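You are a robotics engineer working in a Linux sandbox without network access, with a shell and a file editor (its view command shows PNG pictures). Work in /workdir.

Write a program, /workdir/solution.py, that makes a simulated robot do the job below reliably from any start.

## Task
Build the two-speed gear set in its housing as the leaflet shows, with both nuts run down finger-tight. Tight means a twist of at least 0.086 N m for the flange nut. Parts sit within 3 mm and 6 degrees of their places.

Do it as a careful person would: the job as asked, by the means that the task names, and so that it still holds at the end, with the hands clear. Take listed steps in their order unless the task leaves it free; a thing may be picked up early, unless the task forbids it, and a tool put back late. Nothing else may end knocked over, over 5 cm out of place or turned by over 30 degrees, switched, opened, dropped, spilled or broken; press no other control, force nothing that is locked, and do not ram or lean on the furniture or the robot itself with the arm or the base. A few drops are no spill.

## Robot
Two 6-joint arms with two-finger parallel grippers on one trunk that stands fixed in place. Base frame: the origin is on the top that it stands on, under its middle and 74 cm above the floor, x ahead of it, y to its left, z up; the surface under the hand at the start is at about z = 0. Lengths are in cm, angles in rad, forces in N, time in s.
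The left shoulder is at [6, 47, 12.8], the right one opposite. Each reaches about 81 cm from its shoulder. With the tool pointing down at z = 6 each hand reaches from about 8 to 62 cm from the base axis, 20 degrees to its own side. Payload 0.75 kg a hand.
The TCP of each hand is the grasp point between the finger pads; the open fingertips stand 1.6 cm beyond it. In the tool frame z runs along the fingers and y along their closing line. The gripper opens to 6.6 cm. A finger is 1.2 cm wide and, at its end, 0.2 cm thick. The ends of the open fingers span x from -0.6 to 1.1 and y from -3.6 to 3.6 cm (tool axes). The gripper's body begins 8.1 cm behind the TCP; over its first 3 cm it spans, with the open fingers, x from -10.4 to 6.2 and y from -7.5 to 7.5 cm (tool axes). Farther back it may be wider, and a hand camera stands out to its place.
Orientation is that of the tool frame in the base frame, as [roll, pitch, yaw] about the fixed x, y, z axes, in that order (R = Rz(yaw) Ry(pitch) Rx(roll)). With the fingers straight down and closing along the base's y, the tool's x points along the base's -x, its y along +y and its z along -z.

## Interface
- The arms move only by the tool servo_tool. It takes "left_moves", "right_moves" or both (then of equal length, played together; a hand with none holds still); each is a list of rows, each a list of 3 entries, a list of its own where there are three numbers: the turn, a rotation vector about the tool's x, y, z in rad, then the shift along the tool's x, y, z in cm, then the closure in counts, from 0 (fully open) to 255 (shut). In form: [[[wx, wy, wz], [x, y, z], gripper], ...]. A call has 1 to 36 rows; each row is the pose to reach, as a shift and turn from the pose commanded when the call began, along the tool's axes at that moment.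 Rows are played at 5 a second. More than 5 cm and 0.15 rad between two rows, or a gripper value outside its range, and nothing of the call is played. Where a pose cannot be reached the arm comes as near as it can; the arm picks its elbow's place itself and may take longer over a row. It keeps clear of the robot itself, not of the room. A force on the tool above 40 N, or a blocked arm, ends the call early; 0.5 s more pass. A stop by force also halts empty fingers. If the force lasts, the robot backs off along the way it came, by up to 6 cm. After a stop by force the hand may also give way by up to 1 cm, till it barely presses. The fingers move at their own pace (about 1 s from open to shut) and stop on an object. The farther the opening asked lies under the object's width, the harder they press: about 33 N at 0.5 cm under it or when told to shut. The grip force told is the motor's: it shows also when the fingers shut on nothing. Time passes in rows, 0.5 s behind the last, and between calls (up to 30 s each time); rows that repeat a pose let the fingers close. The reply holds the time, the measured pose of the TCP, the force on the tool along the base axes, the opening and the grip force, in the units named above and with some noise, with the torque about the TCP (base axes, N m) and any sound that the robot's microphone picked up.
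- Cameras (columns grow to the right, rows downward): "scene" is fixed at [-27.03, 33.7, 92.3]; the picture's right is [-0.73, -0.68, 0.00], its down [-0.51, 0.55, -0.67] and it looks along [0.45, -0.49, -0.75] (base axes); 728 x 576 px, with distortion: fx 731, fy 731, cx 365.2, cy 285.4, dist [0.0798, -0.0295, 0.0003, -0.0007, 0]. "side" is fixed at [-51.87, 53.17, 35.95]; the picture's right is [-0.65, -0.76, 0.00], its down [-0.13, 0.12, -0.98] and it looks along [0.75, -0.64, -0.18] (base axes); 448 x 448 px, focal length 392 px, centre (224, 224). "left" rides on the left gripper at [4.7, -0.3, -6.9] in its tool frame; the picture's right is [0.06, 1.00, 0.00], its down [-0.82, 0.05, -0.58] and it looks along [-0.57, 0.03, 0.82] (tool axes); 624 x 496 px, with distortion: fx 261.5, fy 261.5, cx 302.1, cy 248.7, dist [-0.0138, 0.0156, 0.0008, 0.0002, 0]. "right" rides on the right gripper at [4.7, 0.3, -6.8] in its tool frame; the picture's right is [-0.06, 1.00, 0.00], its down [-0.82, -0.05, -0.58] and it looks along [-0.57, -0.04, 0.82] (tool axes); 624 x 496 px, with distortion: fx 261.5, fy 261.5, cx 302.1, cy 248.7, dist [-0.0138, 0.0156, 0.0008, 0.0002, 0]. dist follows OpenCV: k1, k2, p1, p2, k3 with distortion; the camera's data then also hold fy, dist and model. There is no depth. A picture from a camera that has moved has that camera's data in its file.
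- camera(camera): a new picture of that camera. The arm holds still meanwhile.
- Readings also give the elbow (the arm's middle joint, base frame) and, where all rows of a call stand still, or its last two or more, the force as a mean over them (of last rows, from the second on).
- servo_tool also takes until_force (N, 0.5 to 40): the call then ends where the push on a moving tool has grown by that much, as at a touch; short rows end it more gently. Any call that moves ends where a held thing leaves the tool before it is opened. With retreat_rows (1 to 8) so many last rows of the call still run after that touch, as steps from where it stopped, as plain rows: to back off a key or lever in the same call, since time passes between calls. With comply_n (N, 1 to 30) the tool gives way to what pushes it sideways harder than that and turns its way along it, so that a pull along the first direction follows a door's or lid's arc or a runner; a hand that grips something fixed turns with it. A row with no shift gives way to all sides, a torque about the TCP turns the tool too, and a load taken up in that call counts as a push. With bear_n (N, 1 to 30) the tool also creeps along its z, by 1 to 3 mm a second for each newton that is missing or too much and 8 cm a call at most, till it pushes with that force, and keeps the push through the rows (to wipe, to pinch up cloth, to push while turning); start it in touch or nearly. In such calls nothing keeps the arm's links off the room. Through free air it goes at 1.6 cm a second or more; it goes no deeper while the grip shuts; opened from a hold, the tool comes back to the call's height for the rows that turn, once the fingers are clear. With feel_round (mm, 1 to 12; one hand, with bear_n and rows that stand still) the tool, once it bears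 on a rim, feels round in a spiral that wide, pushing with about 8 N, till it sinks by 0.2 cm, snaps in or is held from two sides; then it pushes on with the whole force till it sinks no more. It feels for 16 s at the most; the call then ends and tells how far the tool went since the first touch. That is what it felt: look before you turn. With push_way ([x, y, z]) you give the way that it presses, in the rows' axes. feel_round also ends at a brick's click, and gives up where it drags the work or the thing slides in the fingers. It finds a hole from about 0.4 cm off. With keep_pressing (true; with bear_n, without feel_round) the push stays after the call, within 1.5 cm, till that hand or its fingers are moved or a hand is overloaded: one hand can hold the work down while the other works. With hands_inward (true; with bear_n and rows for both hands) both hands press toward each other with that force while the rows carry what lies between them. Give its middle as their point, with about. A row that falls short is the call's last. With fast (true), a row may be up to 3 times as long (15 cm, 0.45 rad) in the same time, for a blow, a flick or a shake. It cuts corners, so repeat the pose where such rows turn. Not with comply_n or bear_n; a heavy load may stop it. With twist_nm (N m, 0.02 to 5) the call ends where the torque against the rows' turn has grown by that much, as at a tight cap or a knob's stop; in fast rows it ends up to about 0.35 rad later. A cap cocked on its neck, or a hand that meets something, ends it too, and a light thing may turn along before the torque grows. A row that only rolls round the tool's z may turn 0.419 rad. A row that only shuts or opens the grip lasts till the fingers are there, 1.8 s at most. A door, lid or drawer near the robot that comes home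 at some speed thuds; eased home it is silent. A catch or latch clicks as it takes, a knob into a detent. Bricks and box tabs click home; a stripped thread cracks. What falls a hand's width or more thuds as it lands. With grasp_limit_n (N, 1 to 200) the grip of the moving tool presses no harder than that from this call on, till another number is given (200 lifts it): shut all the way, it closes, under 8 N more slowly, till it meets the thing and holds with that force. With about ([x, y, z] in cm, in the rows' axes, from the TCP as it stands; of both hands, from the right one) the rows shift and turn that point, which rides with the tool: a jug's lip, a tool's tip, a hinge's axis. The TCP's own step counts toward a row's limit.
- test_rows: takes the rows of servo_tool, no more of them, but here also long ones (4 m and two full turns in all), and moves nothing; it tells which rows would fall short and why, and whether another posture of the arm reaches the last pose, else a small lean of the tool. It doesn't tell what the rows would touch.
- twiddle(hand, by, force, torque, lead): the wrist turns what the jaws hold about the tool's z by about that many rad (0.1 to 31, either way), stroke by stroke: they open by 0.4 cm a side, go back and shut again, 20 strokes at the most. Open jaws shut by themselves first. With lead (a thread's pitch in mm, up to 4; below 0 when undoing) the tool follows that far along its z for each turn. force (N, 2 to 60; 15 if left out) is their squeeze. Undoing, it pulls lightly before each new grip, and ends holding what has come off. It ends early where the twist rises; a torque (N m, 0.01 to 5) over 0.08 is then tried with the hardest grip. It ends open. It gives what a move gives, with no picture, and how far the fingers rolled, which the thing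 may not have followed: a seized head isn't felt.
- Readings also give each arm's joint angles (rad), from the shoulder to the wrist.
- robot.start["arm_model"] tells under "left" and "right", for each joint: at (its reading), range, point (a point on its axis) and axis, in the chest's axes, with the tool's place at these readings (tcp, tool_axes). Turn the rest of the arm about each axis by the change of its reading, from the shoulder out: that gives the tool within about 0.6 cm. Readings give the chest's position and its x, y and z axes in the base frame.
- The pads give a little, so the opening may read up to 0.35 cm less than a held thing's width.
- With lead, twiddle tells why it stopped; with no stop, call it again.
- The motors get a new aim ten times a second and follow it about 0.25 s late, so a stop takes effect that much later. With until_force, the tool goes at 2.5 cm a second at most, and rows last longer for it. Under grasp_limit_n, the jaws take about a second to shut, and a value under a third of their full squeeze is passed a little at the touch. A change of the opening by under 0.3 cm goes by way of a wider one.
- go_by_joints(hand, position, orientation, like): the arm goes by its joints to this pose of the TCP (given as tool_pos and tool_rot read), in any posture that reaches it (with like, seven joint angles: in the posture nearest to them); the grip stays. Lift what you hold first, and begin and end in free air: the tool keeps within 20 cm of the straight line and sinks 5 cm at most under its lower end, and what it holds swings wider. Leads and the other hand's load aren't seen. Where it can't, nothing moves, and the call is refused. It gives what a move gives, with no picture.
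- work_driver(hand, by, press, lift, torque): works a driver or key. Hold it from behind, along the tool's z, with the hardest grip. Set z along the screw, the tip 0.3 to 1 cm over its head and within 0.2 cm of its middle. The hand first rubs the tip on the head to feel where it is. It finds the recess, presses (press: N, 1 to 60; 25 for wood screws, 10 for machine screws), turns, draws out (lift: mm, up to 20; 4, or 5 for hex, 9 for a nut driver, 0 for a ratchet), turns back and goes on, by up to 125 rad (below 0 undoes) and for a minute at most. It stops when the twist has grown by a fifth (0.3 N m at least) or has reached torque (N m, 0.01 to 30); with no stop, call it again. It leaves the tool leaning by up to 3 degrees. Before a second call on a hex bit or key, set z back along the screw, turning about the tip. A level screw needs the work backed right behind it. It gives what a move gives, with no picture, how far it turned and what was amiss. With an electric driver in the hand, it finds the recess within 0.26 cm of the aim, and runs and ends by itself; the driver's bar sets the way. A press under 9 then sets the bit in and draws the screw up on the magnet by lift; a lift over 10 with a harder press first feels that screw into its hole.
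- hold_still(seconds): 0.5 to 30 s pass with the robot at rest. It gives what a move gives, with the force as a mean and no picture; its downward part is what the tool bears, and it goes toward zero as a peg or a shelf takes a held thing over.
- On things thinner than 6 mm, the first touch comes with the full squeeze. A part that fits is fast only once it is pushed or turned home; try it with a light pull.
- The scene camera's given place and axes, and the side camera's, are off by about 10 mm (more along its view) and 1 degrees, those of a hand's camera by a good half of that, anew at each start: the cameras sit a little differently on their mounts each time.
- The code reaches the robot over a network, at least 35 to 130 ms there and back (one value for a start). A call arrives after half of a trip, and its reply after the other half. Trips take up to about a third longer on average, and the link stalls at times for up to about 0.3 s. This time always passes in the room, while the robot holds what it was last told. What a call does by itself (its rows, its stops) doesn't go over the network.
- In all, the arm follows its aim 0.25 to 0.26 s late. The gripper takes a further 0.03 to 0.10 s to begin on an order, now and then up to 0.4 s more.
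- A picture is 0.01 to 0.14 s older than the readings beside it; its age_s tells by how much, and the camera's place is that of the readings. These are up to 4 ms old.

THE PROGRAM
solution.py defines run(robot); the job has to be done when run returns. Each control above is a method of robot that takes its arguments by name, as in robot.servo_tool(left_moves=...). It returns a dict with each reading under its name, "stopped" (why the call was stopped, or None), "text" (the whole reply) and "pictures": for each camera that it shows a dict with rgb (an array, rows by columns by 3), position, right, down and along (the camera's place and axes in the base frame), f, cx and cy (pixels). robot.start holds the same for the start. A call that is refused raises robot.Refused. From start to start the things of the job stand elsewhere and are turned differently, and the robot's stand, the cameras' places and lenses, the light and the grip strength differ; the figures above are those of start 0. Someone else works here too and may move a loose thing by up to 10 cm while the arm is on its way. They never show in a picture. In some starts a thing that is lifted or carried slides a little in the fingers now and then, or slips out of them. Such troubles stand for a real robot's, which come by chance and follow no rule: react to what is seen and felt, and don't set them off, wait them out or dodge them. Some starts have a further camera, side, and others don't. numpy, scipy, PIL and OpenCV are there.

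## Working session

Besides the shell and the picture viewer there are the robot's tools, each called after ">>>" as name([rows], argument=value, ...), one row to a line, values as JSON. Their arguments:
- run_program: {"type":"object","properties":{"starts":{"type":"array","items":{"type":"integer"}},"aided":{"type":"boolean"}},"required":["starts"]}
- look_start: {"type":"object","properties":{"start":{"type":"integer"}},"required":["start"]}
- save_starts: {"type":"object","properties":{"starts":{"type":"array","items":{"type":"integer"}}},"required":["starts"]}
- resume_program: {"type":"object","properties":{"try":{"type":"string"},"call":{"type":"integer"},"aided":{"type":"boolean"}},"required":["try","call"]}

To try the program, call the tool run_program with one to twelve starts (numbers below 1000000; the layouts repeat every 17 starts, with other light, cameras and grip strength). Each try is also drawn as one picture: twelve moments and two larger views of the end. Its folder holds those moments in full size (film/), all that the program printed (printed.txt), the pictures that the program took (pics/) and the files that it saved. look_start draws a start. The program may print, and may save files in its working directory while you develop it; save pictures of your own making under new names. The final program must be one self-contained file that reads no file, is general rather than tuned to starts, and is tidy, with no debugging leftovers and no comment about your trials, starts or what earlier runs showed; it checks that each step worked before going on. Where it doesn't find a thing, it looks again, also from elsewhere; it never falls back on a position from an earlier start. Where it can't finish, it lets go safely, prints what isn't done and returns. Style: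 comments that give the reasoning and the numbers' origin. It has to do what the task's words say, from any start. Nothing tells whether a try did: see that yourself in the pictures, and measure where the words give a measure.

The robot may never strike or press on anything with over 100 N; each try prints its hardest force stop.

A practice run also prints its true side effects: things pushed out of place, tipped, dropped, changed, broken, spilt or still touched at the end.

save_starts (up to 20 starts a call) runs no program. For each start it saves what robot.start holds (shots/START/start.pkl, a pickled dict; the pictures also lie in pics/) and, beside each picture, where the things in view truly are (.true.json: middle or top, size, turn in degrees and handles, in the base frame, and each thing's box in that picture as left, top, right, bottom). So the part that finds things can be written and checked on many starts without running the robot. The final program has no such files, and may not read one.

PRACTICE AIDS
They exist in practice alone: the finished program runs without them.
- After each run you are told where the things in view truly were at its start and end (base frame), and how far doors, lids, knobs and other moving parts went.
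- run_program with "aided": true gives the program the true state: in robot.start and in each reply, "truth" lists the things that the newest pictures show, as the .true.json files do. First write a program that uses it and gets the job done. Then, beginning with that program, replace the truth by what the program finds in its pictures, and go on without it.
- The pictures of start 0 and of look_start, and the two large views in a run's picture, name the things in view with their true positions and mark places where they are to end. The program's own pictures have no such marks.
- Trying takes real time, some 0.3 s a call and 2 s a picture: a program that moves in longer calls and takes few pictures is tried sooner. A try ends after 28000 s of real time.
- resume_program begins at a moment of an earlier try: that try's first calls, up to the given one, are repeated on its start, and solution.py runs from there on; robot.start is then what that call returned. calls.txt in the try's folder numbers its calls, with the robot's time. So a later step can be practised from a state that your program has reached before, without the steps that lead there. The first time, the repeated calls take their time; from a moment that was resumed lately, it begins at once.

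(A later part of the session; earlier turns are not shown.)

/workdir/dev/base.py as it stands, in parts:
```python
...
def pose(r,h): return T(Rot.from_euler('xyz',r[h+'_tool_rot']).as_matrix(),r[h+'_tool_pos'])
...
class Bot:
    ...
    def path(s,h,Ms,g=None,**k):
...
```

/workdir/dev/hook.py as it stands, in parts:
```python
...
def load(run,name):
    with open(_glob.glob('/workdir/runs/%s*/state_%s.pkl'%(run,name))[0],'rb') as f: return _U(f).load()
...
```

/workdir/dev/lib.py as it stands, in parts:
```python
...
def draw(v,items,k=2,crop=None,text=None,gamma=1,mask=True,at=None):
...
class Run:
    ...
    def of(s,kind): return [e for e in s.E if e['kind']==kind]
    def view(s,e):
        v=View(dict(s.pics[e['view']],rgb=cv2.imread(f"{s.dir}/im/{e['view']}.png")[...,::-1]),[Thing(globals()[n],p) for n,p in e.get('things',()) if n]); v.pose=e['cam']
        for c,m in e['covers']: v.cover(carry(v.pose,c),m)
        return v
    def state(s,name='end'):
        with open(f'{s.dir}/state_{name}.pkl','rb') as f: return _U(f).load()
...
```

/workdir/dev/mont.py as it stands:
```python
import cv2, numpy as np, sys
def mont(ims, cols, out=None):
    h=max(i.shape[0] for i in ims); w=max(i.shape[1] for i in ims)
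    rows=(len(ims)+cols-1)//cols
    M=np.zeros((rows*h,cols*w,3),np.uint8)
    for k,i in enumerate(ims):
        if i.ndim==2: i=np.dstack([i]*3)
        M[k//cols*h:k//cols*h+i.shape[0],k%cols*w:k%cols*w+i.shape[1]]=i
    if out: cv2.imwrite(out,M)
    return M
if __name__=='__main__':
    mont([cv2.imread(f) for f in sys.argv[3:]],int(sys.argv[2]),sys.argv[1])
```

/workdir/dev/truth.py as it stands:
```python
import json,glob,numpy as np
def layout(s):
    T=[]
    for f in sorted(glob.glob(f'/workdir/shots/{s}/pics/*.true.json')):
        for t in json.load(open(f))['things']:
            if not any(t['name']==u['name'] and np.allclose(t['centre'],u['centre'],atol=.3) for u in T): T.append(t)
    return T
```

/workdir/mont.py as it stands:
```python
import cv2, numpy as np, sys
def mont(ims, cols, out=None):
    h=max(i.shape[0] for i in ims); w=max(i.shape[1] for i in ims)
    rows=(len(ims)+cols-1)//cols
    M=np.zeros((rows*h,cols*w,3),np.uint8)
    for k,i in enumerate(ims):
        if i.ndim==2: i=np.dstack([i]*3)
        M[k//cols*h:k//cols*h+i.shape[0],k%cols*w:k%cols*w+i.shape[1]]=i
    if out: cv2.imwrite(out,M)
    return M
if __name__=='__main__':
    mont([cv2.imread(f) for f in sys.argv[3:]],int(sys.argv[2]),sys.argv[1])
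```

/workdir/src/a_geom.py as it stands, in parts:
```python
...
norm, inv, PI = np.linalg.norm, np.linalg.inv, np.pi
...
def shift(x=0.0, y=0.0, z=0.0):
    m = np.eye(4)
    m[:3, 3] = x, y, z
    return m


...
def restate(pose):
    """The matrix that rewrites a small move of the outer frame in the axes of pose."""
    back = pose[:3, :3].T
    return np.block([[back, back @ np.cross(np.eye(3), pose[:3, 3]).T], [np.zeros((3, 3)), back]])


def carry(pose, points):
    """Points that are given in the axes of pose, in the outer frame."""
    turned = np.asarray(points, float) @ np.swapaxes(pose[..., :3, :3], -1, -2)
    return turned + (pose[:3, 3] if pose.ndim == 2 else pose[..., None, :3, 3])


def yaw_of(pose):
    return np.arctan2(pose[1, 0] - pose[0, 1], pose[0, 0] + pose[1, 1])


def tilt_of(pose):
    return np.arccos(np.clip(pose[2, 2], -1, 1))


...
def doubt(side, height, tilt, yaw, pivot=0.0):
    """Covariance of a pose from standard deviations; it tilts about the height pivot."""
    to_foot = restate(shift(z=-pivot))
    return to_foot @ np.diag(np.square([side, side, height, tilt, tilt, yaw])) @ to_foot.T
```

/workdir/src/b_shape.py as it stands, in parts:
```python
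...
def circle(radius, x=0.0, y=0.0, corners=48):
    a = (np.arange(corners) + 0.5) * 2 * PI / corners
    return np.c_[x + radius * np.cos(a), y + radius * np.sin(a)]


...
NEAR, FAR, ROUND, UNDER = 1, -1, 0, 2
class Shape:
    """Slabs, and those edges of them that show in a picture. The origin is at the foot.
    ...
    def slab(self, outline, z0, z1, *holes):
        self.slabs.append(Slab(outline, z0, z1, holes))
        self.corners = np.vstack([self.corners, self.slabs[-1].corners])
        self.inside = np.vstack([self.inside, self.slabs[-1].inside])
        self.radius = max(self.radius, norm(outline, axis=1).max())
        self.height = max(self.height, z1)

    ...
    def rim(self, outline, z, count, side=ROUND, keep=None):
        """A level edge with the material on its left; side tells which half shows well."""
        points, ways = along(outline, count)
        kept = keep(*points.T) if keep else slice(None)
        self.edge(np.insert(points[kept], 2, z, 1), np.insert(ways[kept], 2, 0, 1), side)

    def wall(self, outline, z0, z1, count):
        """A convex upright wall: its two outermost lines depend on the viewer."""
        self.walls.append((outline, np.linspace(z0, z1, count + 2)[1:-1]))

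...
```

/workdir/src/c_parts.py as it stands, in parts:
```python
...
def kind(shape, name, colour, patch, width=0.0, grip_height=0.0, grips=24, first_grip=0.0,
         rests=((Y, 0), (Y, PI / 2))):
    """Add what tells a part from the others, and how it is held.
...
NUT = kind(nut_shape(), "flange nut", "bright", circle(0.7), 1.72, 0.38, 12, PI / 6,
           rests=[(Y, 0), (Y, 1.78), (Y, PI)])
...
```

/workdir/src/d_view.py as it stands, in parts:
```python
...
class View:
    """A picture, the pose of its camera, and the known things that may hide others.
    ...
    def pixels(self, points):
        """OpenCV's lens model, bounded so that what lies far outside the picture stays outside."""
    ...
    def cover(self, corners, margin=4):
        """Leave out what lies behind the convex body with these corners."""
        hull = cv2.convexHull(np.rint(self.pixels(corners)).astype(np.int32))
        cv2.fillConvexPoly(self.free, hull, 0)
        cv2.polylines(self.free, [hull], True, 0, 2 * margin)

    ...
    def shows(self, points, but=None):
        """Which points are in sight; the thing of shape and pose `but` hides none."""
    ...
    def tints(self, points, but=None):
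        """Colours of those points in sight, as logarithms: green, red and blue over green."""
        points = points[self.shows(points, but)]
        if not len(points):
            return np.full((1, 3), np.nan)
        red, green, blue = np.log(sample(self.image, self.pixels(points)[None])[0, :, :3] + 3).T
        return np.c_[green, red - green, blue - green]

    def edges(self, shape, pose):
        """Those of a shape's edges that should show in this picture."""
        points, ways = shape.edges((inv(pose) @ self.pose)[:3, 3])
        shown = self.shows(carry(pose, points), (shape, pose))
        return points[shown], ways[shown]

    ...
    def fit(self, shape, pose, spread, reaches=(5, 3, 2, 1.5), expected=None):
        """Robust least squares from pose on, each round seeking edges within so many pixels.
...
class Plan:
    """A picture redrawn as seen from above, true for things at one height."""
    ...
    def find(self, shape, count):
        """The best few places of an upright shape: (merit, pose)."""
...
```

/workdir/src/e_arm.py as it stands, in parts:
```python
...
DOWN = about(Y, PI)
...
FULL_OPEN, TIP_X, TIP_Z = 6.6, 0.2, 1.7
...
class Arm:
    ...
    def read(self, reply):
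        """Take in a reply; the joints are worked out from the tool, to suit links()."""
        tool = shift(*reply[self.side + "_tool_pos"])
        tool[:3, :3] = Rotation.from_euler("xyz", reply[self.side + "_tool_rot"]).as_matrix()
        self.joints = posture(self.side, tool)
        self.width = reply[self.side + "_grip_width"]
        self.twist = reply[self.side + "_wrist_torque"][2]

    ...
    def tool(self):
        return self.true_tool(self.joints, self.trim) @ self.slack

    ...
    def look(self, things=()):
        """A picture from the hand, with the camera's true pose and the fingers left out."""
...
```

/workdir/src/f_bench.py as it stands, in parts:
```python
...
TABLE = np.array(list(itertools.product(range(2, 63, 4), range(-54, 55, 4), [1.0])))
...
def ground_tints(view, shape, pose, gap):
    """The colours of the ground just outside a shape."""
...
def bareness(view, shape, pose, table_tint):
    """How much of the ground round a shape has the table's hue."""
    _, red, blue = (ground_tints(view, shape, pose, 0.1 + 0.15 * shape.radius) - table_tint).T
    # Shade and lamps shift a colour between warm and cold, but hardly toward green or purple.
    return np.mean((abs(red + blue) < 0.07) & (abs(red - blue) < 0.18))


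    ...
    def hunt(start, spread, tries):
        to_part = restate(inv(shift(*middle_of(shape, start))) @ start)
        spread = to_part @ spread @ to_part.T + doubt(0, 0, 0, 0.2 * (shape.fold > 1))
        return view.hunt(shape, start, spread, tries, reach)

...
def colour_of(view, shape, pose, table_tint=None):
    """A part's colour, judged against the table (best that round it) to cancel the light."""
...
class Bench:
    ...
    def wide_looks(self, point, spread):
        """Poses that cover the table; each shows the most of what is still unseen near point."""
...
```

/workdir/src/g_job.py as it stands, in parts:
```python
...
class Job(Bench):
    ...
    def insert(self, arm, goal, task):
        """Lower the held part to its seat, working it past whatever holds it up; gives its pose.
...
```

```bash
cd /workdir; cat dev/show.py; cat dev/lib.py; W=170 ./lg 038_start117 | sed -n '/STATE 9/,$p' | grep "held\|TROUBLE\|seated\|TRUTH" | head -20
```

```text
# show.py run k crop id id ... : the last fits of each picture
import sys; sys.path.insert(0,'/workdir/dev')
exec(open('/workdir/dev/lib.py').read())
R=Run(sys.argv[1]); k=float(sys.argv[2]); crop=eval(sys.argv[3]); ims=[]
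for a in sys.argv[4:]:
    raw=a.endswith('r'); a=a.rstrip('r')
    n=min(R.pics,key=lambda p:abs(int(p.split('_')[0])-int(a)-.1))
    F=[e for e in R.of('fit') if e['view']==n]; best={}
    for e in F:
        key=(e['shape'],tuple(np.round(e['fit'][0][:2,3]/3)))
        if key not in best or e['fit'][1]>best[key]['fit'][1]: best[key]=e
    im=cv2.imread(f'{R.dir}/im/{n}.png'); im=cv2.LUT(im,(255*(np.arange(256)/255)**float(os.environ.get('G',1))).astype('u1')); im=cv2.resize(im,None,fx=k,fy=k,interpolation=cv2.INTER_CUBIC)
    for e,col in zip([] if raw else best.values(),itertools.cycle([(0,255,0),(255,0,255),(0,255,255),(0,0,255)])):
        v=R.view(dict(e,covers=e['covers'] if e['shape']=='HOUSING' else e['covers'][:6])); M=e['fit'][0]
        if not e['shape']: continue
        P,W=v.edges(globals()[e['shape']],M)
        for p in v.pixels(carry(M,P)): cv2.circle(im,tuple(np.rint(((p+.5)*k-.5)*16).astype(int)),14,col,-1,cv2.LINE_AA,4)
    if crop:
        x0,y0,x1,y1=(int(c*k) for c in crop); im=im[y0:y1,x0:x1].copy()
    cv2.putText(im,n,(3,14),0,.45,(0,0,0),3); cv2.putText(im,n,(3,14),0,.45,(255,255,255),1); ims.append(im)
mont(ims,min(len(ims),int(os.environ.get('C',2))),'/workdir/v/a.png')
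import glob,os,sys,pickle,json,time
for _f in sorted(glob.glob('/workdir/src/*.py')): exec(compile(open(_f).read(),_f,'exec'))
from mont import mont
np.set_printoptions(precision=3,suppress=True,linewidth=190)
NAMES={id(v):k for k,v in list(globals().items()) if isinstance(v,Shape)}
_vi=View.__init__
def _init(s,p,things=()):
    _vi(s,p,things); s.rgb=p['rgb']
View.__init__=_init
def start(s): return pickle.load(open(f'/workdir/shots/{s}/start.pkl','rb'))
def draw(v,items,k=2,crop=None,text=None,gamma=1,mask=True,at=None):
    im=cv2.LUT(np.ascontiguousarray(v.rgb[...,::-1]),(255*(np.arange(256)/255)**gamma).astype('u1'))
    if mask: im[cv2.morphologyEx(v.free,cv2.MORPH_GRADIENT,np.ones((2,2),'u1'))>0]=(255,120,0)
    im=cv2.resize(im,None,fx=k,fy=k,interpolation=cv2.INTER_CUBIC)
    for (shape,M),col in zip(items,itertools.cycle([(0,255,0),(0,0,255),(255,0,255),(0,255,255)])):
        P,W=v.edges(shape,M)
        for p in v.pixels(carry(M,P)): cv2.circle(im,tuple(np.rint(((p+.5)*k-.5)*16).astype(int)),14,col,-1,cv2.LINE_AA,4)
    if crop:
        s,M=items[0]; c=v.pixels(carry(M,s.points.mean(0)))*k if at is None else np.array(at)*k
        im=cv2.getRectSubPix(im,(crop,crop) if np.isscalar(crop) else crop,tuple(np.clip(np.rint(c),0,[im.shape[1]-2,im.shape[0]-2])+.5))
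    if text: cv2.putText(im,text,(3,14),0,.45,(0,0,0),3); cv2.putText(im,text,(3,14),0,.45,(255,255,255),1)
    return im
exec(open('/workdir/dev/hook.py').read()); np.set_printoptions(precision=3,suppress=True,linewidth=190)
class Run:
    def __init__(s,name):
        s.dir=(glob.glob(f'/workdir/runs/{name}') or glob.glob(f'/workdir/runs/{name}*'))[0]; s.name=os.path.basename(s.dir); s.E=[]; f=open(s.dir+'/rec.pkl','rb')
        while True:
            try: s.E.append(pickle.load(f))
            except Exception: break
        s.pics={p['id']:p for e in s.of('call') for p in e['reply']['pictures'].values()}
    def of(s,kind): return [e for e in s.E if e['kind']==kind]
    def view(s,e):
        v=View(dict(s.pics[e['view']],rgb=cv2.imread(f"{s.dir}/im/{e['view']}.png")[...,::-1]),[Thing(globals()[n],p) for n,p in e.get('things',()) if n]); v.pose=e['cam']
        for c,m in e['covers']: v.cover(carry(v.pose,c),m)
        return v
    def state(s,name='end'):
        with open(f'{s.dir}/state_{name}.pkl','rb') as f: return _U(f).load()
def runs(pat): return [Run(os.path.basename(d)) for d in sorted(glob.glob(f'/workdir/runs/{pat}*')) if os.path.exists(d+'/rec.pkl')]
from truth import layout
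TN={'ball bearing':'BEARING','input shaft':'INPUT_SHAFT','output shaft':'OUTPUT_SHAFT','small drive gear':'SMALL_DRIVE','large driven gear':'LARGE_DRIVEN','large drive gear':'LARGE_DRIVE','small driven gear':'SMALL_DRIVEN','grooved shift collar':'COLLAR','spacer sleeve':'SLEEVE','shift fork':'FORK','bearing plate':'PLATE','flange nut':'NUT','shift rail':'RAIL'}
def truepose(t):
    n=TN[t['name']]; M=shift(*t['centre'][:2],t['foot_top_z'][0])@about(Z,np.radians(t['yaw']))
    return n,M@{'FORK':shift(2.3),'PLATE':shift(0,1.15)}.get(n,np.eye(4))
def truelayout(R):
    T=[truepose(t) for t in layout(int(R.name.split('start')[1])%17)]
    return T+[('RACK',shift(*M[:2,3])) for n,M in T if n=='OUTPUT_SHAFT']
def calviews(R,b):
    for e in R.of('look'):
        a=[a for a in b.arms if a.side==e['side']][0]; tool=a.true_tool(e['joints'],a.trim)
        v=R.view(dict(e,cam=tool@a.mount,covers=[])); v.things=[b.housing]
        for side,backs in itertools.product((-1,1),((0,1.5),(1.5,3),(3,7))): v.cover(carry(tool,finger_corners(e['width'],side,backs)))
        yield v
[234 386s] held 0.75 44 [4.1 -4.0 1.3 -44.6 -48.6 0.0] 0.65 ERR [8.9 -0.5 1.5] tilt1 yaw0
[234 386s] held 0.804 46 [5.2 -5.4 -0.4 -67.1 -62.8 0.1] 0.65 ERR [9.7 -0.9 -0.2] tilt1 yaw0
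[286 496s] TROUBLE the shift rail does not go in ['shift rail [27.4, -5.5] z[5.5, 12.4] tilt5 yaw104.0']
[289 502s] held 0.78 50 [-4.1 5.1 -1.2 68.2 50.4 -1.6] 0.67 ERR [5.4 1.3 -0.2] tilt5 yaw0
[289 502s] held 0.796 54 [-3.0 3.4 -7.0 29.9 25.2 -0.7] 0.67 ERR [5.8 1.1 -5.9] tilt5 yaw0
[298 512s] seated 0.0 0 [-0.4 -0.7 -0.1 8.1 1.3 -5.8] ERR [9.8 2.2 0.4] tilt1 yaw4
[300 516s] seated 0.815 200 [3.0 -3.3 -1.4 17.0 -16.3 -73.3] ERR [6.6 0.6 -1.3] tilt1 yaw0
[300 516s] TRUTH ['shift fork [28.9, -3.9] z[5.5, 8.0] tilt1 yaw-139.0']
[300 516s] TROUBLE the shift fork is not on its seat ['shift rail [41.0, 17.5] z[0.4, 7.2] tilt0 yaw118.0']
[309 533s] held 0.725 142 [0.0 -0.2 3.7 1.1 -10.7 -13.1] 1.94 ERR [6.8 0.6 -0.8] tilt2 yaw-0
[311 535s] held 0.857 140 [0.3 0.3 1.3 -16.0 -13.5 8.6] 1.94 ERR [6.8 0.6 -0.5] tilt1 yaw1
[313 539s] held 0.857 133 [0.2 0.3 0.6 6.3 7.2 -4.4] 1.92 ERR [7.0 0.6 0.2] tilt2 yaw1
[316 543s] held 0.82 139 [-0.2 0.2 0.3 3.4 6.5 -1.6] 1.92 ERR [6.5 0.5 0.4] tilt1 yaw1
[318 545s] held 0.784 139 [0.1 -0.1 -0.2 -0.9 -1.4 -1.6] 1.92 ERR [6.4 0.8 0.6] tilt1 yaw1
[320 549s] held 0.851 134 [0.2 -0.2 -0.3 2.2 -2.7 -9.1] 1.92 ERR [6.2 0.1 -0.1] tilt2 yaw1
[323 553s] held 0.871 139 [-0.3 0.2 0.3 1.2 5.9 -0.9] 1.92 ERR [6.9 -0.0 0.5] tilt1 yaw1
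[325 555s] held 0.821 140 [0.2 -0.2 -0.2 -1.7 -6.0 -1.1] 1.92 ERR [6.5 0.7 0.3] tilt1 yaw0
[327 559s] held 0.844 135 [0.1 -0.1 -0.0 -1.8 4.5 -7.7] 1.92 ERR [6.9 0.2 0.4] tilt2 yaw1
[330 563s] held 0.843 140 [-0.1 0.1 -0.1 3.8 -1.0 -0.7] 1.92 ERR [7.0 0.8 0.4] tilt1 yaw1
[332 565s] held 0.836 140 [0.0 -0.1 -0.1 -0.2 -1.4 -0.6] 1.92 ERR [6.2 0.2 0.1] tilt1 yaw0
```

```bash
cd /workdir; C=3 python dev/show.py 038_start117 4 "(250,130,370,290)" 230r 234r 234 236r 239r 289; python - <<'EOF'
import sys; sys.path.insert(0,'dev')
exec(open('dev/lib.py').read())
ims=[]
R=Run('038_start127')
for e in R.of('look'):
    v=R.view(e); p=np.array([[52.1,1.4,.5]])
    if v.shows(p)[0]:
        ims.append(draw(v,[],4,160,'%s %.0f'%(e['view'],norm(v.pose[:3,3]-p)),at=v.pixels(p)[0]))
mont(ims,8,'v/b.png')
EOF
```

```text
Traceback (most recent call last):
  File "<stdin>", line 8, in <module>
  File "<string>", line 19, in draw
IndexError: list index out of range
```

View /workdir/v/a.png

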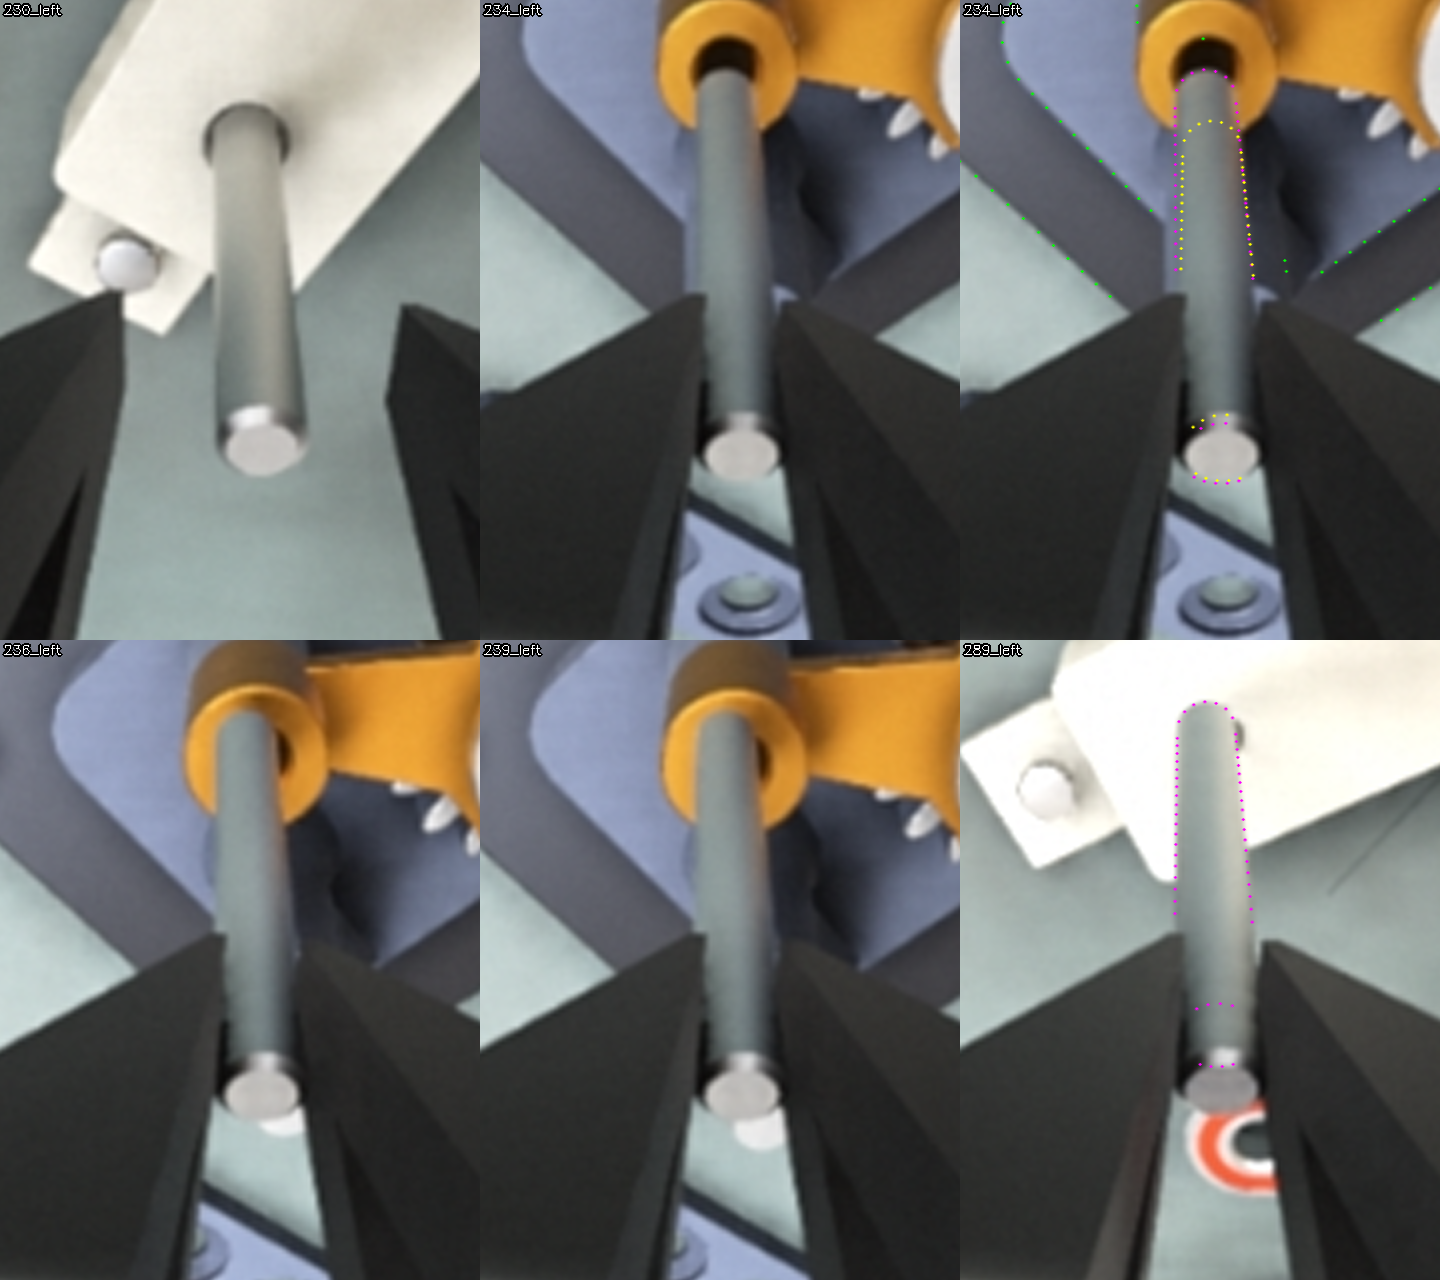

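View /workdir/v/b.png

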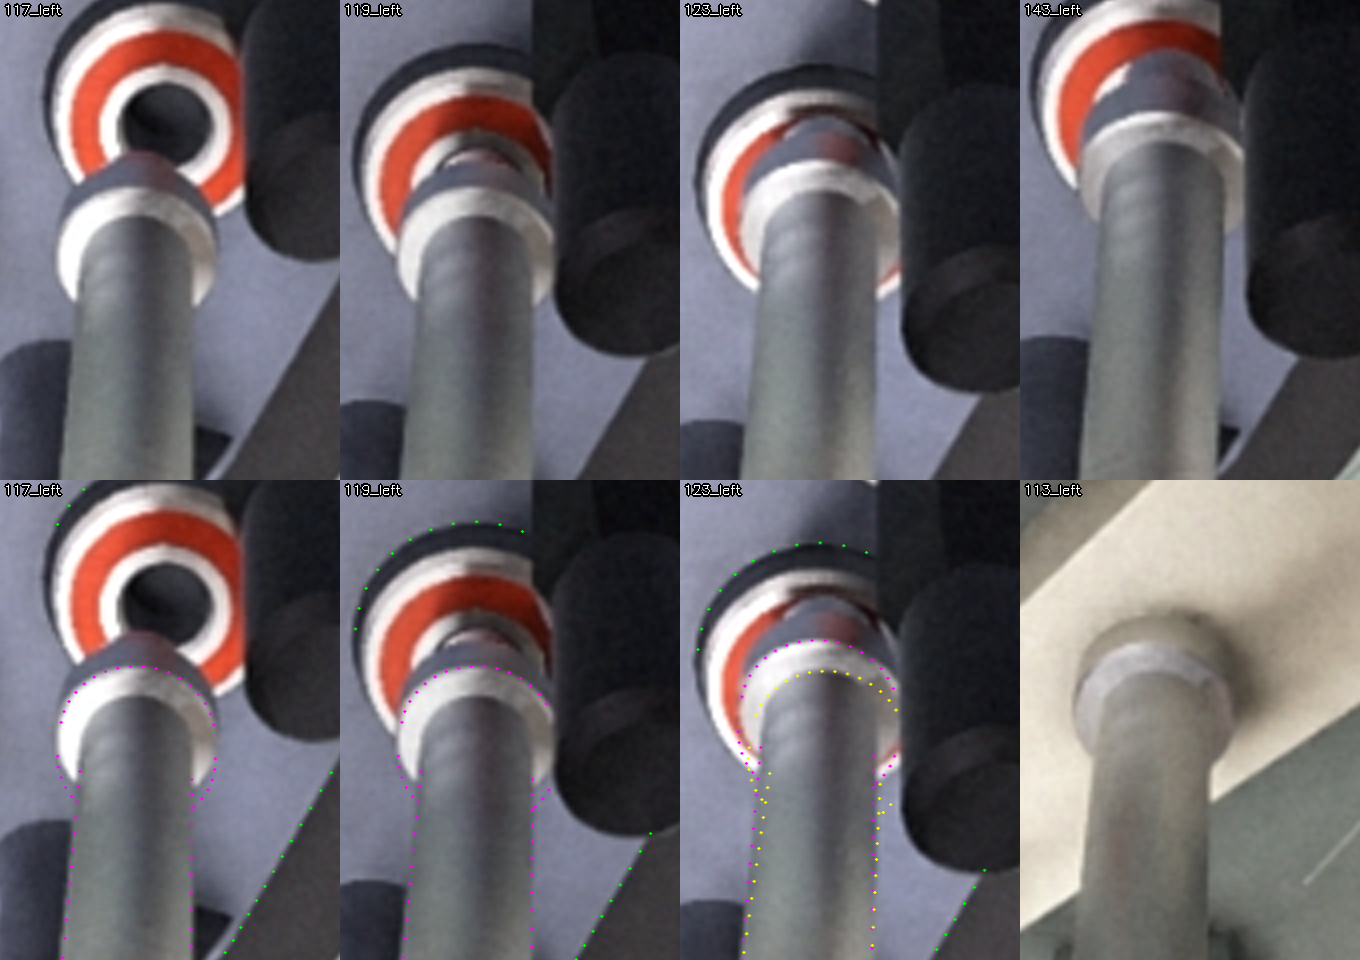

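```bash
cd /workdir; cat > t.py <<'EOF'
import sys; sys.path.insert(0,'dev')
exec(open('dev/lib.py').read())
ims=[]
R=Run('038_start127')
for e in R.of('look')[10:]:
    v=R.view(e); p=np.array([[52.4,1.3,.5]])
    if v.shows(p)[0]:
        ims.append(draw(v,[(NUT,shift(0,0,-100))],4,160,'%s %.0f'%(e['view'],norm(v.pose[:3,3]-p)),at=v.pixels(p)[0]))
mont(ims,8,'v/b.png')
# collect rail cases
C=[]
for pat in ['029','03']:
  for d in sorted(glob.glob(f'runs/{pat}*')):
    if not os.path.exists(d+'/rec.pkl'): continue
    R=Run(os.path.basename(d)); seen=set(); look={e['view']:e for e in R.of('look')}; calls={e['call']:e for e in R.of('call')}
    first=None
    for e in R.of('fit'):
        if e['shape']=='RAIL' and 'hover' in e['stack'] and 'put_down' not in e['stack'] and e['view'] not in seen:
            seen.add(e['view'])
            if first is not None and e['call']==first+2: continue
            first=e['call']; prior=e['expected'] if e['expected'] is not None else e['pose']
            tr=[t for t in calls[e['call']]['reply'].get('truth') or [] if 'rail' in t['name']]
            for k in (0,2):
                n='%d_%s'%(e['call']+k,e['view'].split('_')[1])
                if n in R.pics: C.append(dict(run=R.name,view=n,pic=R.pics[n],cam=e['cam'],covers=e['covers'][:6],prior=prior,mount=inv(look[e['view']]['tool'])@look[e['view']]['cam'],k=k,tilt=tr[0]['tilt'] if tr else None))
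pickle.dump(C,open('dev/railcases.pkl','wb')); print(len(C))
EOF
time python t.py
```

```text
104
real	0m24.207s
user	0m21.736s
sys	0m1.770s
```

View /workdir/v/b.png

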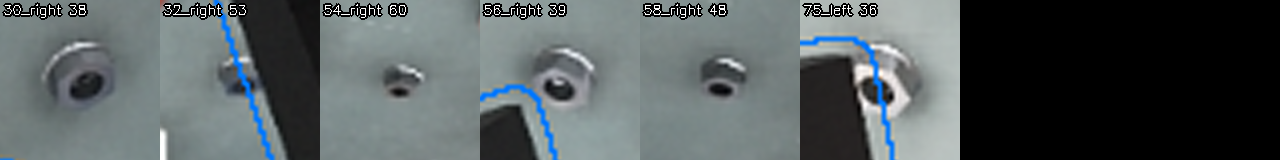

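```bash
cd /workdir; cat > t.py <<'EOF'
import sys; sys.path.insert(0,'dev')
exec(open('dev/lib.py').read())
R=Run('038_start127'); b=Run('038_start119').state(0)
p=np.array([[52.4,1.3,.5]])
for e in R.of('look'):
    v=R.view(e)
    if v.shows(p)[0]:
        pl=Plan(v,p[0],3,NUT.face,.125); m,pose=pl.find(NUT,1)[0]
        f=v.fit(NUT,pose,doubt(0.5, 0.2, 0.01, 0.2), (4, 3, 2, 1.5))
        tt=np.median(ground_tints(v,NUT,f.pose,1.2),0)
        print(e['view'],'d %.0f merit %.2f share %.2f n %d/%d'%(norm(v.pose[:3,3]-p),m,f.share,f.count,len(NUT.edges((inv(f.pose)@v.pose)[:3,3])[0])),colour_of(v,NUT,f.pose),np.median(v.tints(carry(f.pose,NUT.patch)),0)-tt,'bare',bareness(v,NUT,f.pose,tt).round(2))
for a in b.arms: a.view=R.view([e for e in R.of('look') if e['side']==a.side][0])
b.loose=[]
cnt=np.zeros(len(TABLE)); c2=cnt.copy()
for arm,pose in b.wide_looks((28,0),60):
    arm.view.pose=pose@arm.mount; d=norm(TABLE-arm.view.pose[:3,3],axis=1); s=arm.view.shows(TABLE); cnt+=s&(d<35); c2+=s&(d<45)
    print(arm.side[0],pose[:2,3].round(),round(yaw_of(pose@DOWN),1),end='; ')
print()
for x,r,r2 in zip(range(2,63,4),cnt.reshape(16,-1),c2.reshape(16,-1)): print('%2d'%x,''.join('%d'%min(c,9) for c in r),' ',''.join('%d'%min(c,9) for c in r2))
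EOF
python t.py
```

```text
9_left d 38 merit 0.60 share 0.71 n 119/119 dark [-0.153  0.028  0.1  ] bare 1.0
11_left d 43 merit 0.53 share 0.57 n 119/119 dark [-0.44  -0.056  0.155] bare 1.0
20_right d 49 merit 0.46 share 0.70 n 125/125 dark [-0.449 -0.011  0.113] bare 1.0
28_right d 41 merit 0.31 share 0.57 n 69/119 dark [-0.722 -0.059  0.179] bare 1.0
30_right d 38 merit 0.57 share 0.64 n 119/119 dark [-0.265  0.05   0.083] bare 1.0
32_right d 53 merit 0.23 share 0.73 n 66/119 dark [-0.293 -0.013  0.077] bare 1.0
54_right d 60 merit 0.34 share 0.55 n 119/119 bright [-0.174  0.056  0.004] bare 1.0
56_right d 39 merit 0.66 share 0.68 n 124/125 bright [-0.046  0.068  0.044] bare 1.0
58_right d 48 merit 0.58 share 0.54 n 125/124 bright [-0.229  0.053  0.034] bare 1.0
75_left d 36 merit 0.43 share 0.74 n 66/124 bright [0.123 0.068 0.011] bare 1.0
l [27. 14.] 0.0; l [16. 14.] 0.0; l [38. 14.] 0.0; l [27. 42.] 1.5; r [ 27. -28.] 1.5; l [16. 14.] 3.1; r [ 27. -28.] -1.5; l [38. 28.] 0.0; r [ 38. -28.] 0.0; l [27. 28.] 1.5; r [ 38. -14.] 1.5; r [ 16. -28.] 3.1; l [38. 42.] 0.0; r [ 38. -42.] -1.5; l [16. 28.] -1.5; l [16. 42.] 1.5; r [ 38. -28.] 1.5; l [38. 14.] -1.5; l [38. 28.] -1.5; l [16. 14.] -1.5; r [ 38. -28.] -1.5; r [ 16. -14.] 1.5; l [38. 42.] 1.5; l [16. 42.] 3.1; 
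 2 0000111111111101110111001110   1122222122343213222232223333
 6 0001112311211102222211112220   2122322322454453343343333343
10 0011122321221132222234113322   2223332324555575554444334544
14 0111222322222343334355323332   2343333433576677676565455454
18 0012123532432343344355333332   2233233533576577666565456555
22 0112223422322222333344223322   2233223422575565554345345544
26 1112223423323314445444133331   3333223423587777775455356443
30 1113224423422222333344233332   3333224423566777764454345544
34 1113224423421132345455465433   3333224423566667877676587664
38 1224335534322233445455354432   3334335534588788889787688665
42 1123335533321232234355344322   3334335533677778898776456763
46 1123235523321112234343244222   3334335534566777786675465563
50 1112223323211101222222222210   3224335534444555555455443332
54 0111123321111000111011111100   2234334434434324434334433331
58 0011002201100000000000110000   1113333333211212234343433231
62 0000000000000000000000000000   1113223221211122233333323221
```

```bash
cd /workdir; cat > t2.py <<'EOF'
import sys; sys.path.insert(0,'dev')
exec(open('dev/lib.py').read())
C=pickle.load(open('dev/railcases.pkl','rb'))
def mk(nfoot,nwall=26):
    s = Shape(face=6.8, fold=0)
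    s.slab(circle(0.39), 0, 6.72)
    s.wall(circle(0.39), 0.1, 6.7, nwall)
    s.rim(circle(0.39), 0.1, nfoot, NEAR)
    s.rim(circle(0.39), 6.72, 24, FAR)
    s.rim(circle(0.34), 6.75, 20, NEAR)
    return kind(s, "shift rail", "bright", circle(0.15), 0.78, 5.6)
def measure(view,shape,tool,hold,tight=False):
    slides = restate(shift(-TIP_X, 0, 0.4 - TIP_Z) @ hold) * [1, 0, 1, 0, 0.6, 0]
    fits=[]
    for size, tries, reach in (0.08, 6, 8), (0.4, 40, 24):
        spread = doubt(0.04, 0.02, 0.01, 0.5 * size, shape.grip_height)+size ** 2 * slides @ slides.T
        fits.append(view.hunt(shape, tool @ hold, spread, tries, reach))
        if tight and size<.1: fits[0]=max([view.fit(shape,tool@hold,spread,(2,2,1.5)),fits[0]],key=credit)
        if fits[0].share > 0.72 and tilt_of(inv(tool @ hold) @ fits[0].pose) < 0.03: break
    near, wide = fits[0], fits[-1]
    return wide if (wide.share - near.share) * min(near.count, wide.count) ** 0.5 > 0.8 else near
def V(c):
    v=View(dict(c['pic'],rgb=cv2.imread(f"runs/{c['run']}/im/{c['view']}.png")[...,::-1])); v.pose=c['cam']
    for q,m in c['covers']: v.cover(carry(v.pose,q),m)
    return v
if __name__=='__main__':
  S=[(mk(16),0),(mk(16),1),(mk(64),0),(mk(64),1)]
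  for c in C:
    v=V(c); tool=c['cam']@inv(c['mount']); hold=inv(tool)@c['prior']
    F=[measure(v,s,tool,hold,t) for s,t in S]
    D=[10*((inv(tool)@f.pose)[:3,3]-hold[:3,3]) for f in F]
    if abs(np.array(D)).max()>1.3: print(c['run'],c['view'][:3],c['k'],'t',c['tilt'],' | '.join('%.2f/%d %4.1f %4.1f %4.1f'%(f.share,f.count,*d) for f,d in zip(F,D)))
EOF
python t2.py
```

```text
029_start4 310 0 t 1 0.81/31 -4.4  1.8 -4.5 | 0.81/31 -4.4  1.8 -4.5 | 0.78/40 -1.2  0.0 -1.2 | 0.78/40 -1.2  0.0 -1.2
029_start6 295 0 t 0 0.88/51  5.2 -0.6 -6.0 | 0.88/51  5.2 -0.6 -6.0 | 0.91/77  5.1 -0.5 -3.3 | 0.91/77  5.1 -0.5 -3.3
029_start6 297 2 t 0 0.87/53  4.7 -0.4 -2.8 | 0.87/53  4.7 -0.4 -2.8 | 0.87/77  4.6 -0.3 -2.8 | 0.87/77  4.6 -0.3 -2.8
030_start59 263 0 t 0 0.81/53  0.6  0.1 -1.8 | 0.81/53  0.6  0.1 -1.8 | 0.87/77  0.6  0.1 -1.8 | 0.87/77  0.6  0.1 -1.8
030_start59 265 2 t 0 0.87/55  0.6 -0.0 -1.7 | 0.87/55  0.6 -0.0 -1.7 | 0.91/79  0.6 -0.1 -1.7 | 0.91/79  0.6 -0.1 -1.7
030_start61 226 2 t 1 0.77/47  0.5  0.2 -0.0 | 0.77/47  0.5  0.2 -0.0 | 0.79/76  6.7 -0.1 -0.9 | 0.79/76  6.7 -0.1 -0.9
030_start62 226 0 t 0 0.87/52  2.0 -0.3 -0.0 | 0.87/52  2.0 -0.3 -0.0 | 0.80/75  1.9 -0.2  0.0 | 0.81/74  1.9 -0.3  0.0
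030_start62 228 2 t 0 0.81/52  1.9 -0.2 -0.0 | 0.81/52  1.9 -0.2 -0.0 | 0.80/75  1.9 -0.2 -0.0 | 0.80/75  1.9 -0.2 -0.0
031_start66 224 0 t 1 0.81/48 -0.6 -0.4 -0.8 | 0.81/48 -0.6 -0.4 -0.8 | 0.82/73  5.7 -1.0 -0.6 | 0.82/73  5.7 -1.0 -0.6
031_start66 226 2 t 1 0.80/49  1.5 -0.6 -0.9 | 0.80/49  1.5 -0.6 -0.9 | 0.91/74 -1.1 -0.4  1.2 | 0.91/74 -1.1 -0.4  1.2
032_start67 251 0 t 1 0.73/49  0.7  0.5 -0.5 | 0.73/49  0.6  0.5 -0.1 | 0.76/75  6.7  0.7 -1.1 | 0.76/75  6.7  0.7 -1.1
032_start68 256 2 t 1 0.82/55  2.6  0.1 -1.3 | 0.82/55  2.6  0.1 -1.3 | 0.86/77  1.1  0.1 -0.7 | 0.86/77  1.1  0.1 -0.7
032_start72 249 0 t 1 0.70/47  0.6 -0.4 -0.5 | 0.70/47  0.6 -0.4 -0.5 | 0.75/72  6.3 -0.9 -0.9 | 0.75/72  6.3 -0.9 -0.9
032_start74 253 2 t 0 0.89/55  2.5 -0.2 -1.8 | 0.89/55  2.5 -0.2 -1.8 | 0.88/78  0.5 -0.4 -1.0 | 0.88/78  0.5 -0.4 -1.0
032_start76 265 0 t 1 0.91/55  0.8  0.2 -2.2 | 0.91/55  0.8  0.2 -2.2 | 0.92/78  0.8  0.2 -2.2 | 0.92/78  0.8  0.2 -2.2
032_start76 267 2 t 1 0.98/55  0.8  0.1 -2.3 | 0.98/55  0.8  0.1 -2.3 | 0.97/78  0.8  0.1 -2.3 | 0.97/78  0.8  0.1 -2.3
032_start80 258 2 t 1 0.74/50  0.9 -0.1 -0.6 | 0.74/50  0.9 -0.1 -0.6 | 0.81/73  4.3 -0.1 -1.2 | 0.81/73  4.3 -0.1 -1.2
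034_start70 416 0 t 1 0.83/53  0.0  0.4 -1.9 | 0.83/53  0.0  0.4 -1.9 | 0.84/76 -0.0  0.3 -1.8 | 0.84/76 -0.0  0.3 -1.8
034_start70 418 2 t 1 0.91/53  1.3  0.5 -2.1 | 0.91/53  1.3  0.5 -2.1 | 0.91/76 -0.2  0.5 -1.8 | 0.91/76 -0.2  0.5 -1.8
034_start78 410 0 t 1 0.92/52  0.9 -0.1 -2.7 | 0.92/52  0.9 -0.1 -2.7 | 0.95/75  0.9 -0.1 -2.6 | 0.95/75  0.9 -0.1 -2.6
034_start78 412 2 t 1 0.91/56 -0.2 -0.3  1.0 | 0.91/56 -0.2 -0.3  1.0 | 0.81/75  0.4 -0.2 -1.9 | 0.81/75  0.4 -0.2 -1.9
035_start69 287 0 t 179 0.98/57  0.3  0.1 -1.5 | 0.98/57  0.3  0.1 -1.5 | 0.95/81  0.3  0.1 -1.5 | 0.95/81  0.3  0.1 -1.4
035_start69 289 2 t 179 0.91/57  0.3  0.1 -1.5 | 0.91/57  0.3  0.1 -1.5 | 0.94/81  0.3  0.1 -1.5 | 0.94/81  0.3  0.1 -1.5
035_start73 166 0 t 2 0.56/52  3.4  0.2 -1.2 | 0.56/52  3.4  0.2 -1.2 | 0.63/73  1.0  0.4 -1.3 | 0.63/73  1.0  0.4 -1.3
036_start102 245 0 t 0 0.76/55  1.4  0.5 -1.2 | 0.76/55  1.4  0.5 -1.2 | 0.81/78  1.4  0.5 -1.2 | 0.81/78  1.4  0.5 -1.2
036_start102 247 2 t 0 0.89/55  1.5  0.5 -1.1 | 0.89/55  1.5  0.5 -1.1 | 0.92/78  1.4  0.6 -1.1 | 0.92/78  1.4  0.6 -1.1
036_start103 230 0 t 1 0.74/46  0.5 -0.2 -0.0 | 0.74/46  0.5 -0.2 -0.1 | 0.85/71  4.8  0.1  1.5 | 0.85/71  4.8  0.1  1.5
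036_start104 316 2 t 1 0.87/53  0.2  0.2 -1.5 | 0.87/53  0.2  0.2 -1.5 | 0.91/77  0.2  0.3 -1.5 | 0.91/77  0.2  0.3 -1.5
036_start106 248 2 t 1 0.64/44  0.9  0.1 -0.3 | 0.64/44  0.9  0.2 -0.3 | 0.74/70  4.7  0.5 -0.6 | 0.74/70  4.7  0.5 -0.6
036_start107 238 0 t 2 0.86/51  1.3 -0.7 -0.1 | 0.88/51  1.3 -0.7 -0.0 | 0.82/74  1.3 -0.7 -0.2 | 0.82/74  1.3 -0.7 -0.0
036_start108 241 0 t 1 0.85/54  0.6  0.1 -1.4 | 0.85/54  0.4  0.1 -0.6 | 0.84/77  0.6  0.1 -1.4 | 0.84/77  0.4  0.1 -0.7
036_start108 243 2 t 1 0.91/54  0.7  0.1 -1.4 | 0.91/54  0.7  0.1 -1.4 | 0.94/77  0.7  0.1 -1.4 | 0.94/77  0.7  0.1 -1.3
036_start109 287 0 t 1 0.74/61  0.4 -2.7 -0.8 | 0.74/61  0.4 -2.7 -0.8 | 0.77/83  0.4 -2.6 -0.8 | 0.77/83  0.4 -2.6 -0.8
036_start109 289 2 t 1 0.74/62  1.2 -2.7 -0.8 | 0.74/62  1.2 -2.7 -0.8 | 0.80/85  1.2 -2.7 -0.8 | 0.80/85  1.2 -2.7 -0.8
036_start110 290 0 t 1 0.88/56  1.6 -0.1 -0.8 | 0.88/56  1.6 -0.1 -0.8 | 0.89/80  1.5 -0.1 -0.7 | 0.89/80  1.5 -0.1 -0.7
036_start110 292 2 t 1 0.91/55  1.4 -0.2 -0.6 | 0.91/55  1.4 -0.2 -0.7 | 0.94/78  1.4 -0.2 -0.6 | 0.94/80  1.4 -0.2 -0.6
036_start111 265 0 t 2 0.82/50  0.7  0.6 -0.3 | 0.82/50  0.7  0.6 -0.4 | 0.80/75  4.5  1.2 -0.7 | 0.80/75  4.5  1.2 -0.7
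036_start111 267 2 t 2 0.72/50  3.4  0.5 -0.5 | 0.72/50  3.4  0.5 -0.5 | 0.75/73  0.6  0.6 -0.4 | 0.75/73  0.6  0.6 -0.4
036_start112 241 0 t 1 0.84/50  1.7 -0.9 -4.5 | 0.84/50  1.7 -0.9 -4.5 | 0.83/75  7.1 -1.0 -1.0 | 0.83/75  7.1 -1.0 -1.0
036_start113 236 0 t 2 0.74/54  0.3 -0.1 -0.1 | 0.78/51  0.4 -0.1 -0.6 | 0.80/75  5.2  0.1 -0.8 | 0.80/75  5.2  0.1 -0.8
037_start104 234 0 t 1 0.79/52  1.7  0.0 -0.3 | 0.79/52  1.7  0.0 -0.3 | 0.92/76  1.5  0.1  0.1 | 0.92/76  1.5  0.1  0.1
037_start104 236 2 t 1 0.90/52  4.2 -0.0 -1.0 | 0.90/52  4.2 -0.0 -1.0 | 0.89/75  4.2 -0.0 -1.0 | 0.89/75  4.2 -0.0 -1.0
037_start109 230 0 t 2 0.84/51  1.6 -0.1 -0.5 | 0.84/51  1.6 -0.1 -0.5 | 0.88/74  1.6 -0.3 -0.6 | 0.88/74  1.6 -0.3 -0.6
037_start109 232 2 t 2 0.81/52  1.7 -0.2 -1.0 | 0.81/52  1.7 -0.2 -1.0 | 0.87/76  6.7 -0.4 -2.5 | 0.87/76  6.7 -0.4 -2.5
037_start115 247 2 t 1 0.80/46  3.3  0.2 -0.5 | 0.80/46  3.3  0.2 -0.5 | 0.87/67  1.0  0.1 -0.5 | 0.87/67  1.0  0.1 -0.5
037_start116 249 0 t 2 0.84/56  0.6  0.5 -2.0 | 0.84/56  0.6  0.5 -2.0 | 0.77/79 -0.0  0.5 -1.9 | 0.78/78 -0.2  0.5 -1.0
037_start116 251 2 t 2 0.86/56  2.1  0.3 -2.5 | 0.86/56  2.1  0.3 -2.5 | 0.90/78 -0.2  0.4 -0.8 | 0.90/78 -0.2  0.4 -0.8
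037_start118 266 2 t 1 0.87/52  2.9 -0.1 -0.8 | 0.87/52  2.9 -0.1 -0.8 | 0.89/73 -0.5 -0.1 -0.7 | 0.90/73 -0.5 -0.1 -0.7
038_start117 234 0 t 1 0.75/44 -5.7  1.6 -0.4 | 0.75/44 -5.7  1.6 -0.4 | 0.72/71  0.1  0.3 -0.5 | 0.72/71  0.1  0.3 -0.5
038_start119 232 2 t 1 0.89/56  2.2  0.6 -1.8 | 0.89/56  2.2  0.6 -1.8 | 0.90/79  0.6  0.7 -1.0 | 0.90/79  0.6  0.7 -1.0
038_start120 250 0 t 1 0.79/47  0.9 -0.1 -0.8 | 0.79/47  0.9 -0.1 -0.8 | 0.81/72  6.2 -0.5 -0.9 | 0.81/72  6.2 -0.5 -0.9
038_start121 249 2 t 1 0.93/54 -0.0  0.7 -1.3 | 0.93/54 -0.0  0.7 -1.3 | 0.96/78 -0.1  0.8 -1.2 | 0.96/78 -0.1  0.8 -1.2
038_start129 242 0 t 1 0.86/51  1.7 -0.4 -0.7 | 0.86/51  1.7 -0.4 -0.7 | 0.85/73  1.6 -0.4 -0.7 | 0.85/73  1.6 -0.4 -0.7
038_start129 244 2 t 1 0.90/51  1.7 -0.3 -1.0 | 0.90/51  1.7 -0.3 -1.0 | 0.91/74  1.5 -0.4 -0.4 | 0.91/74  1.5 -0.4 -0.4
```

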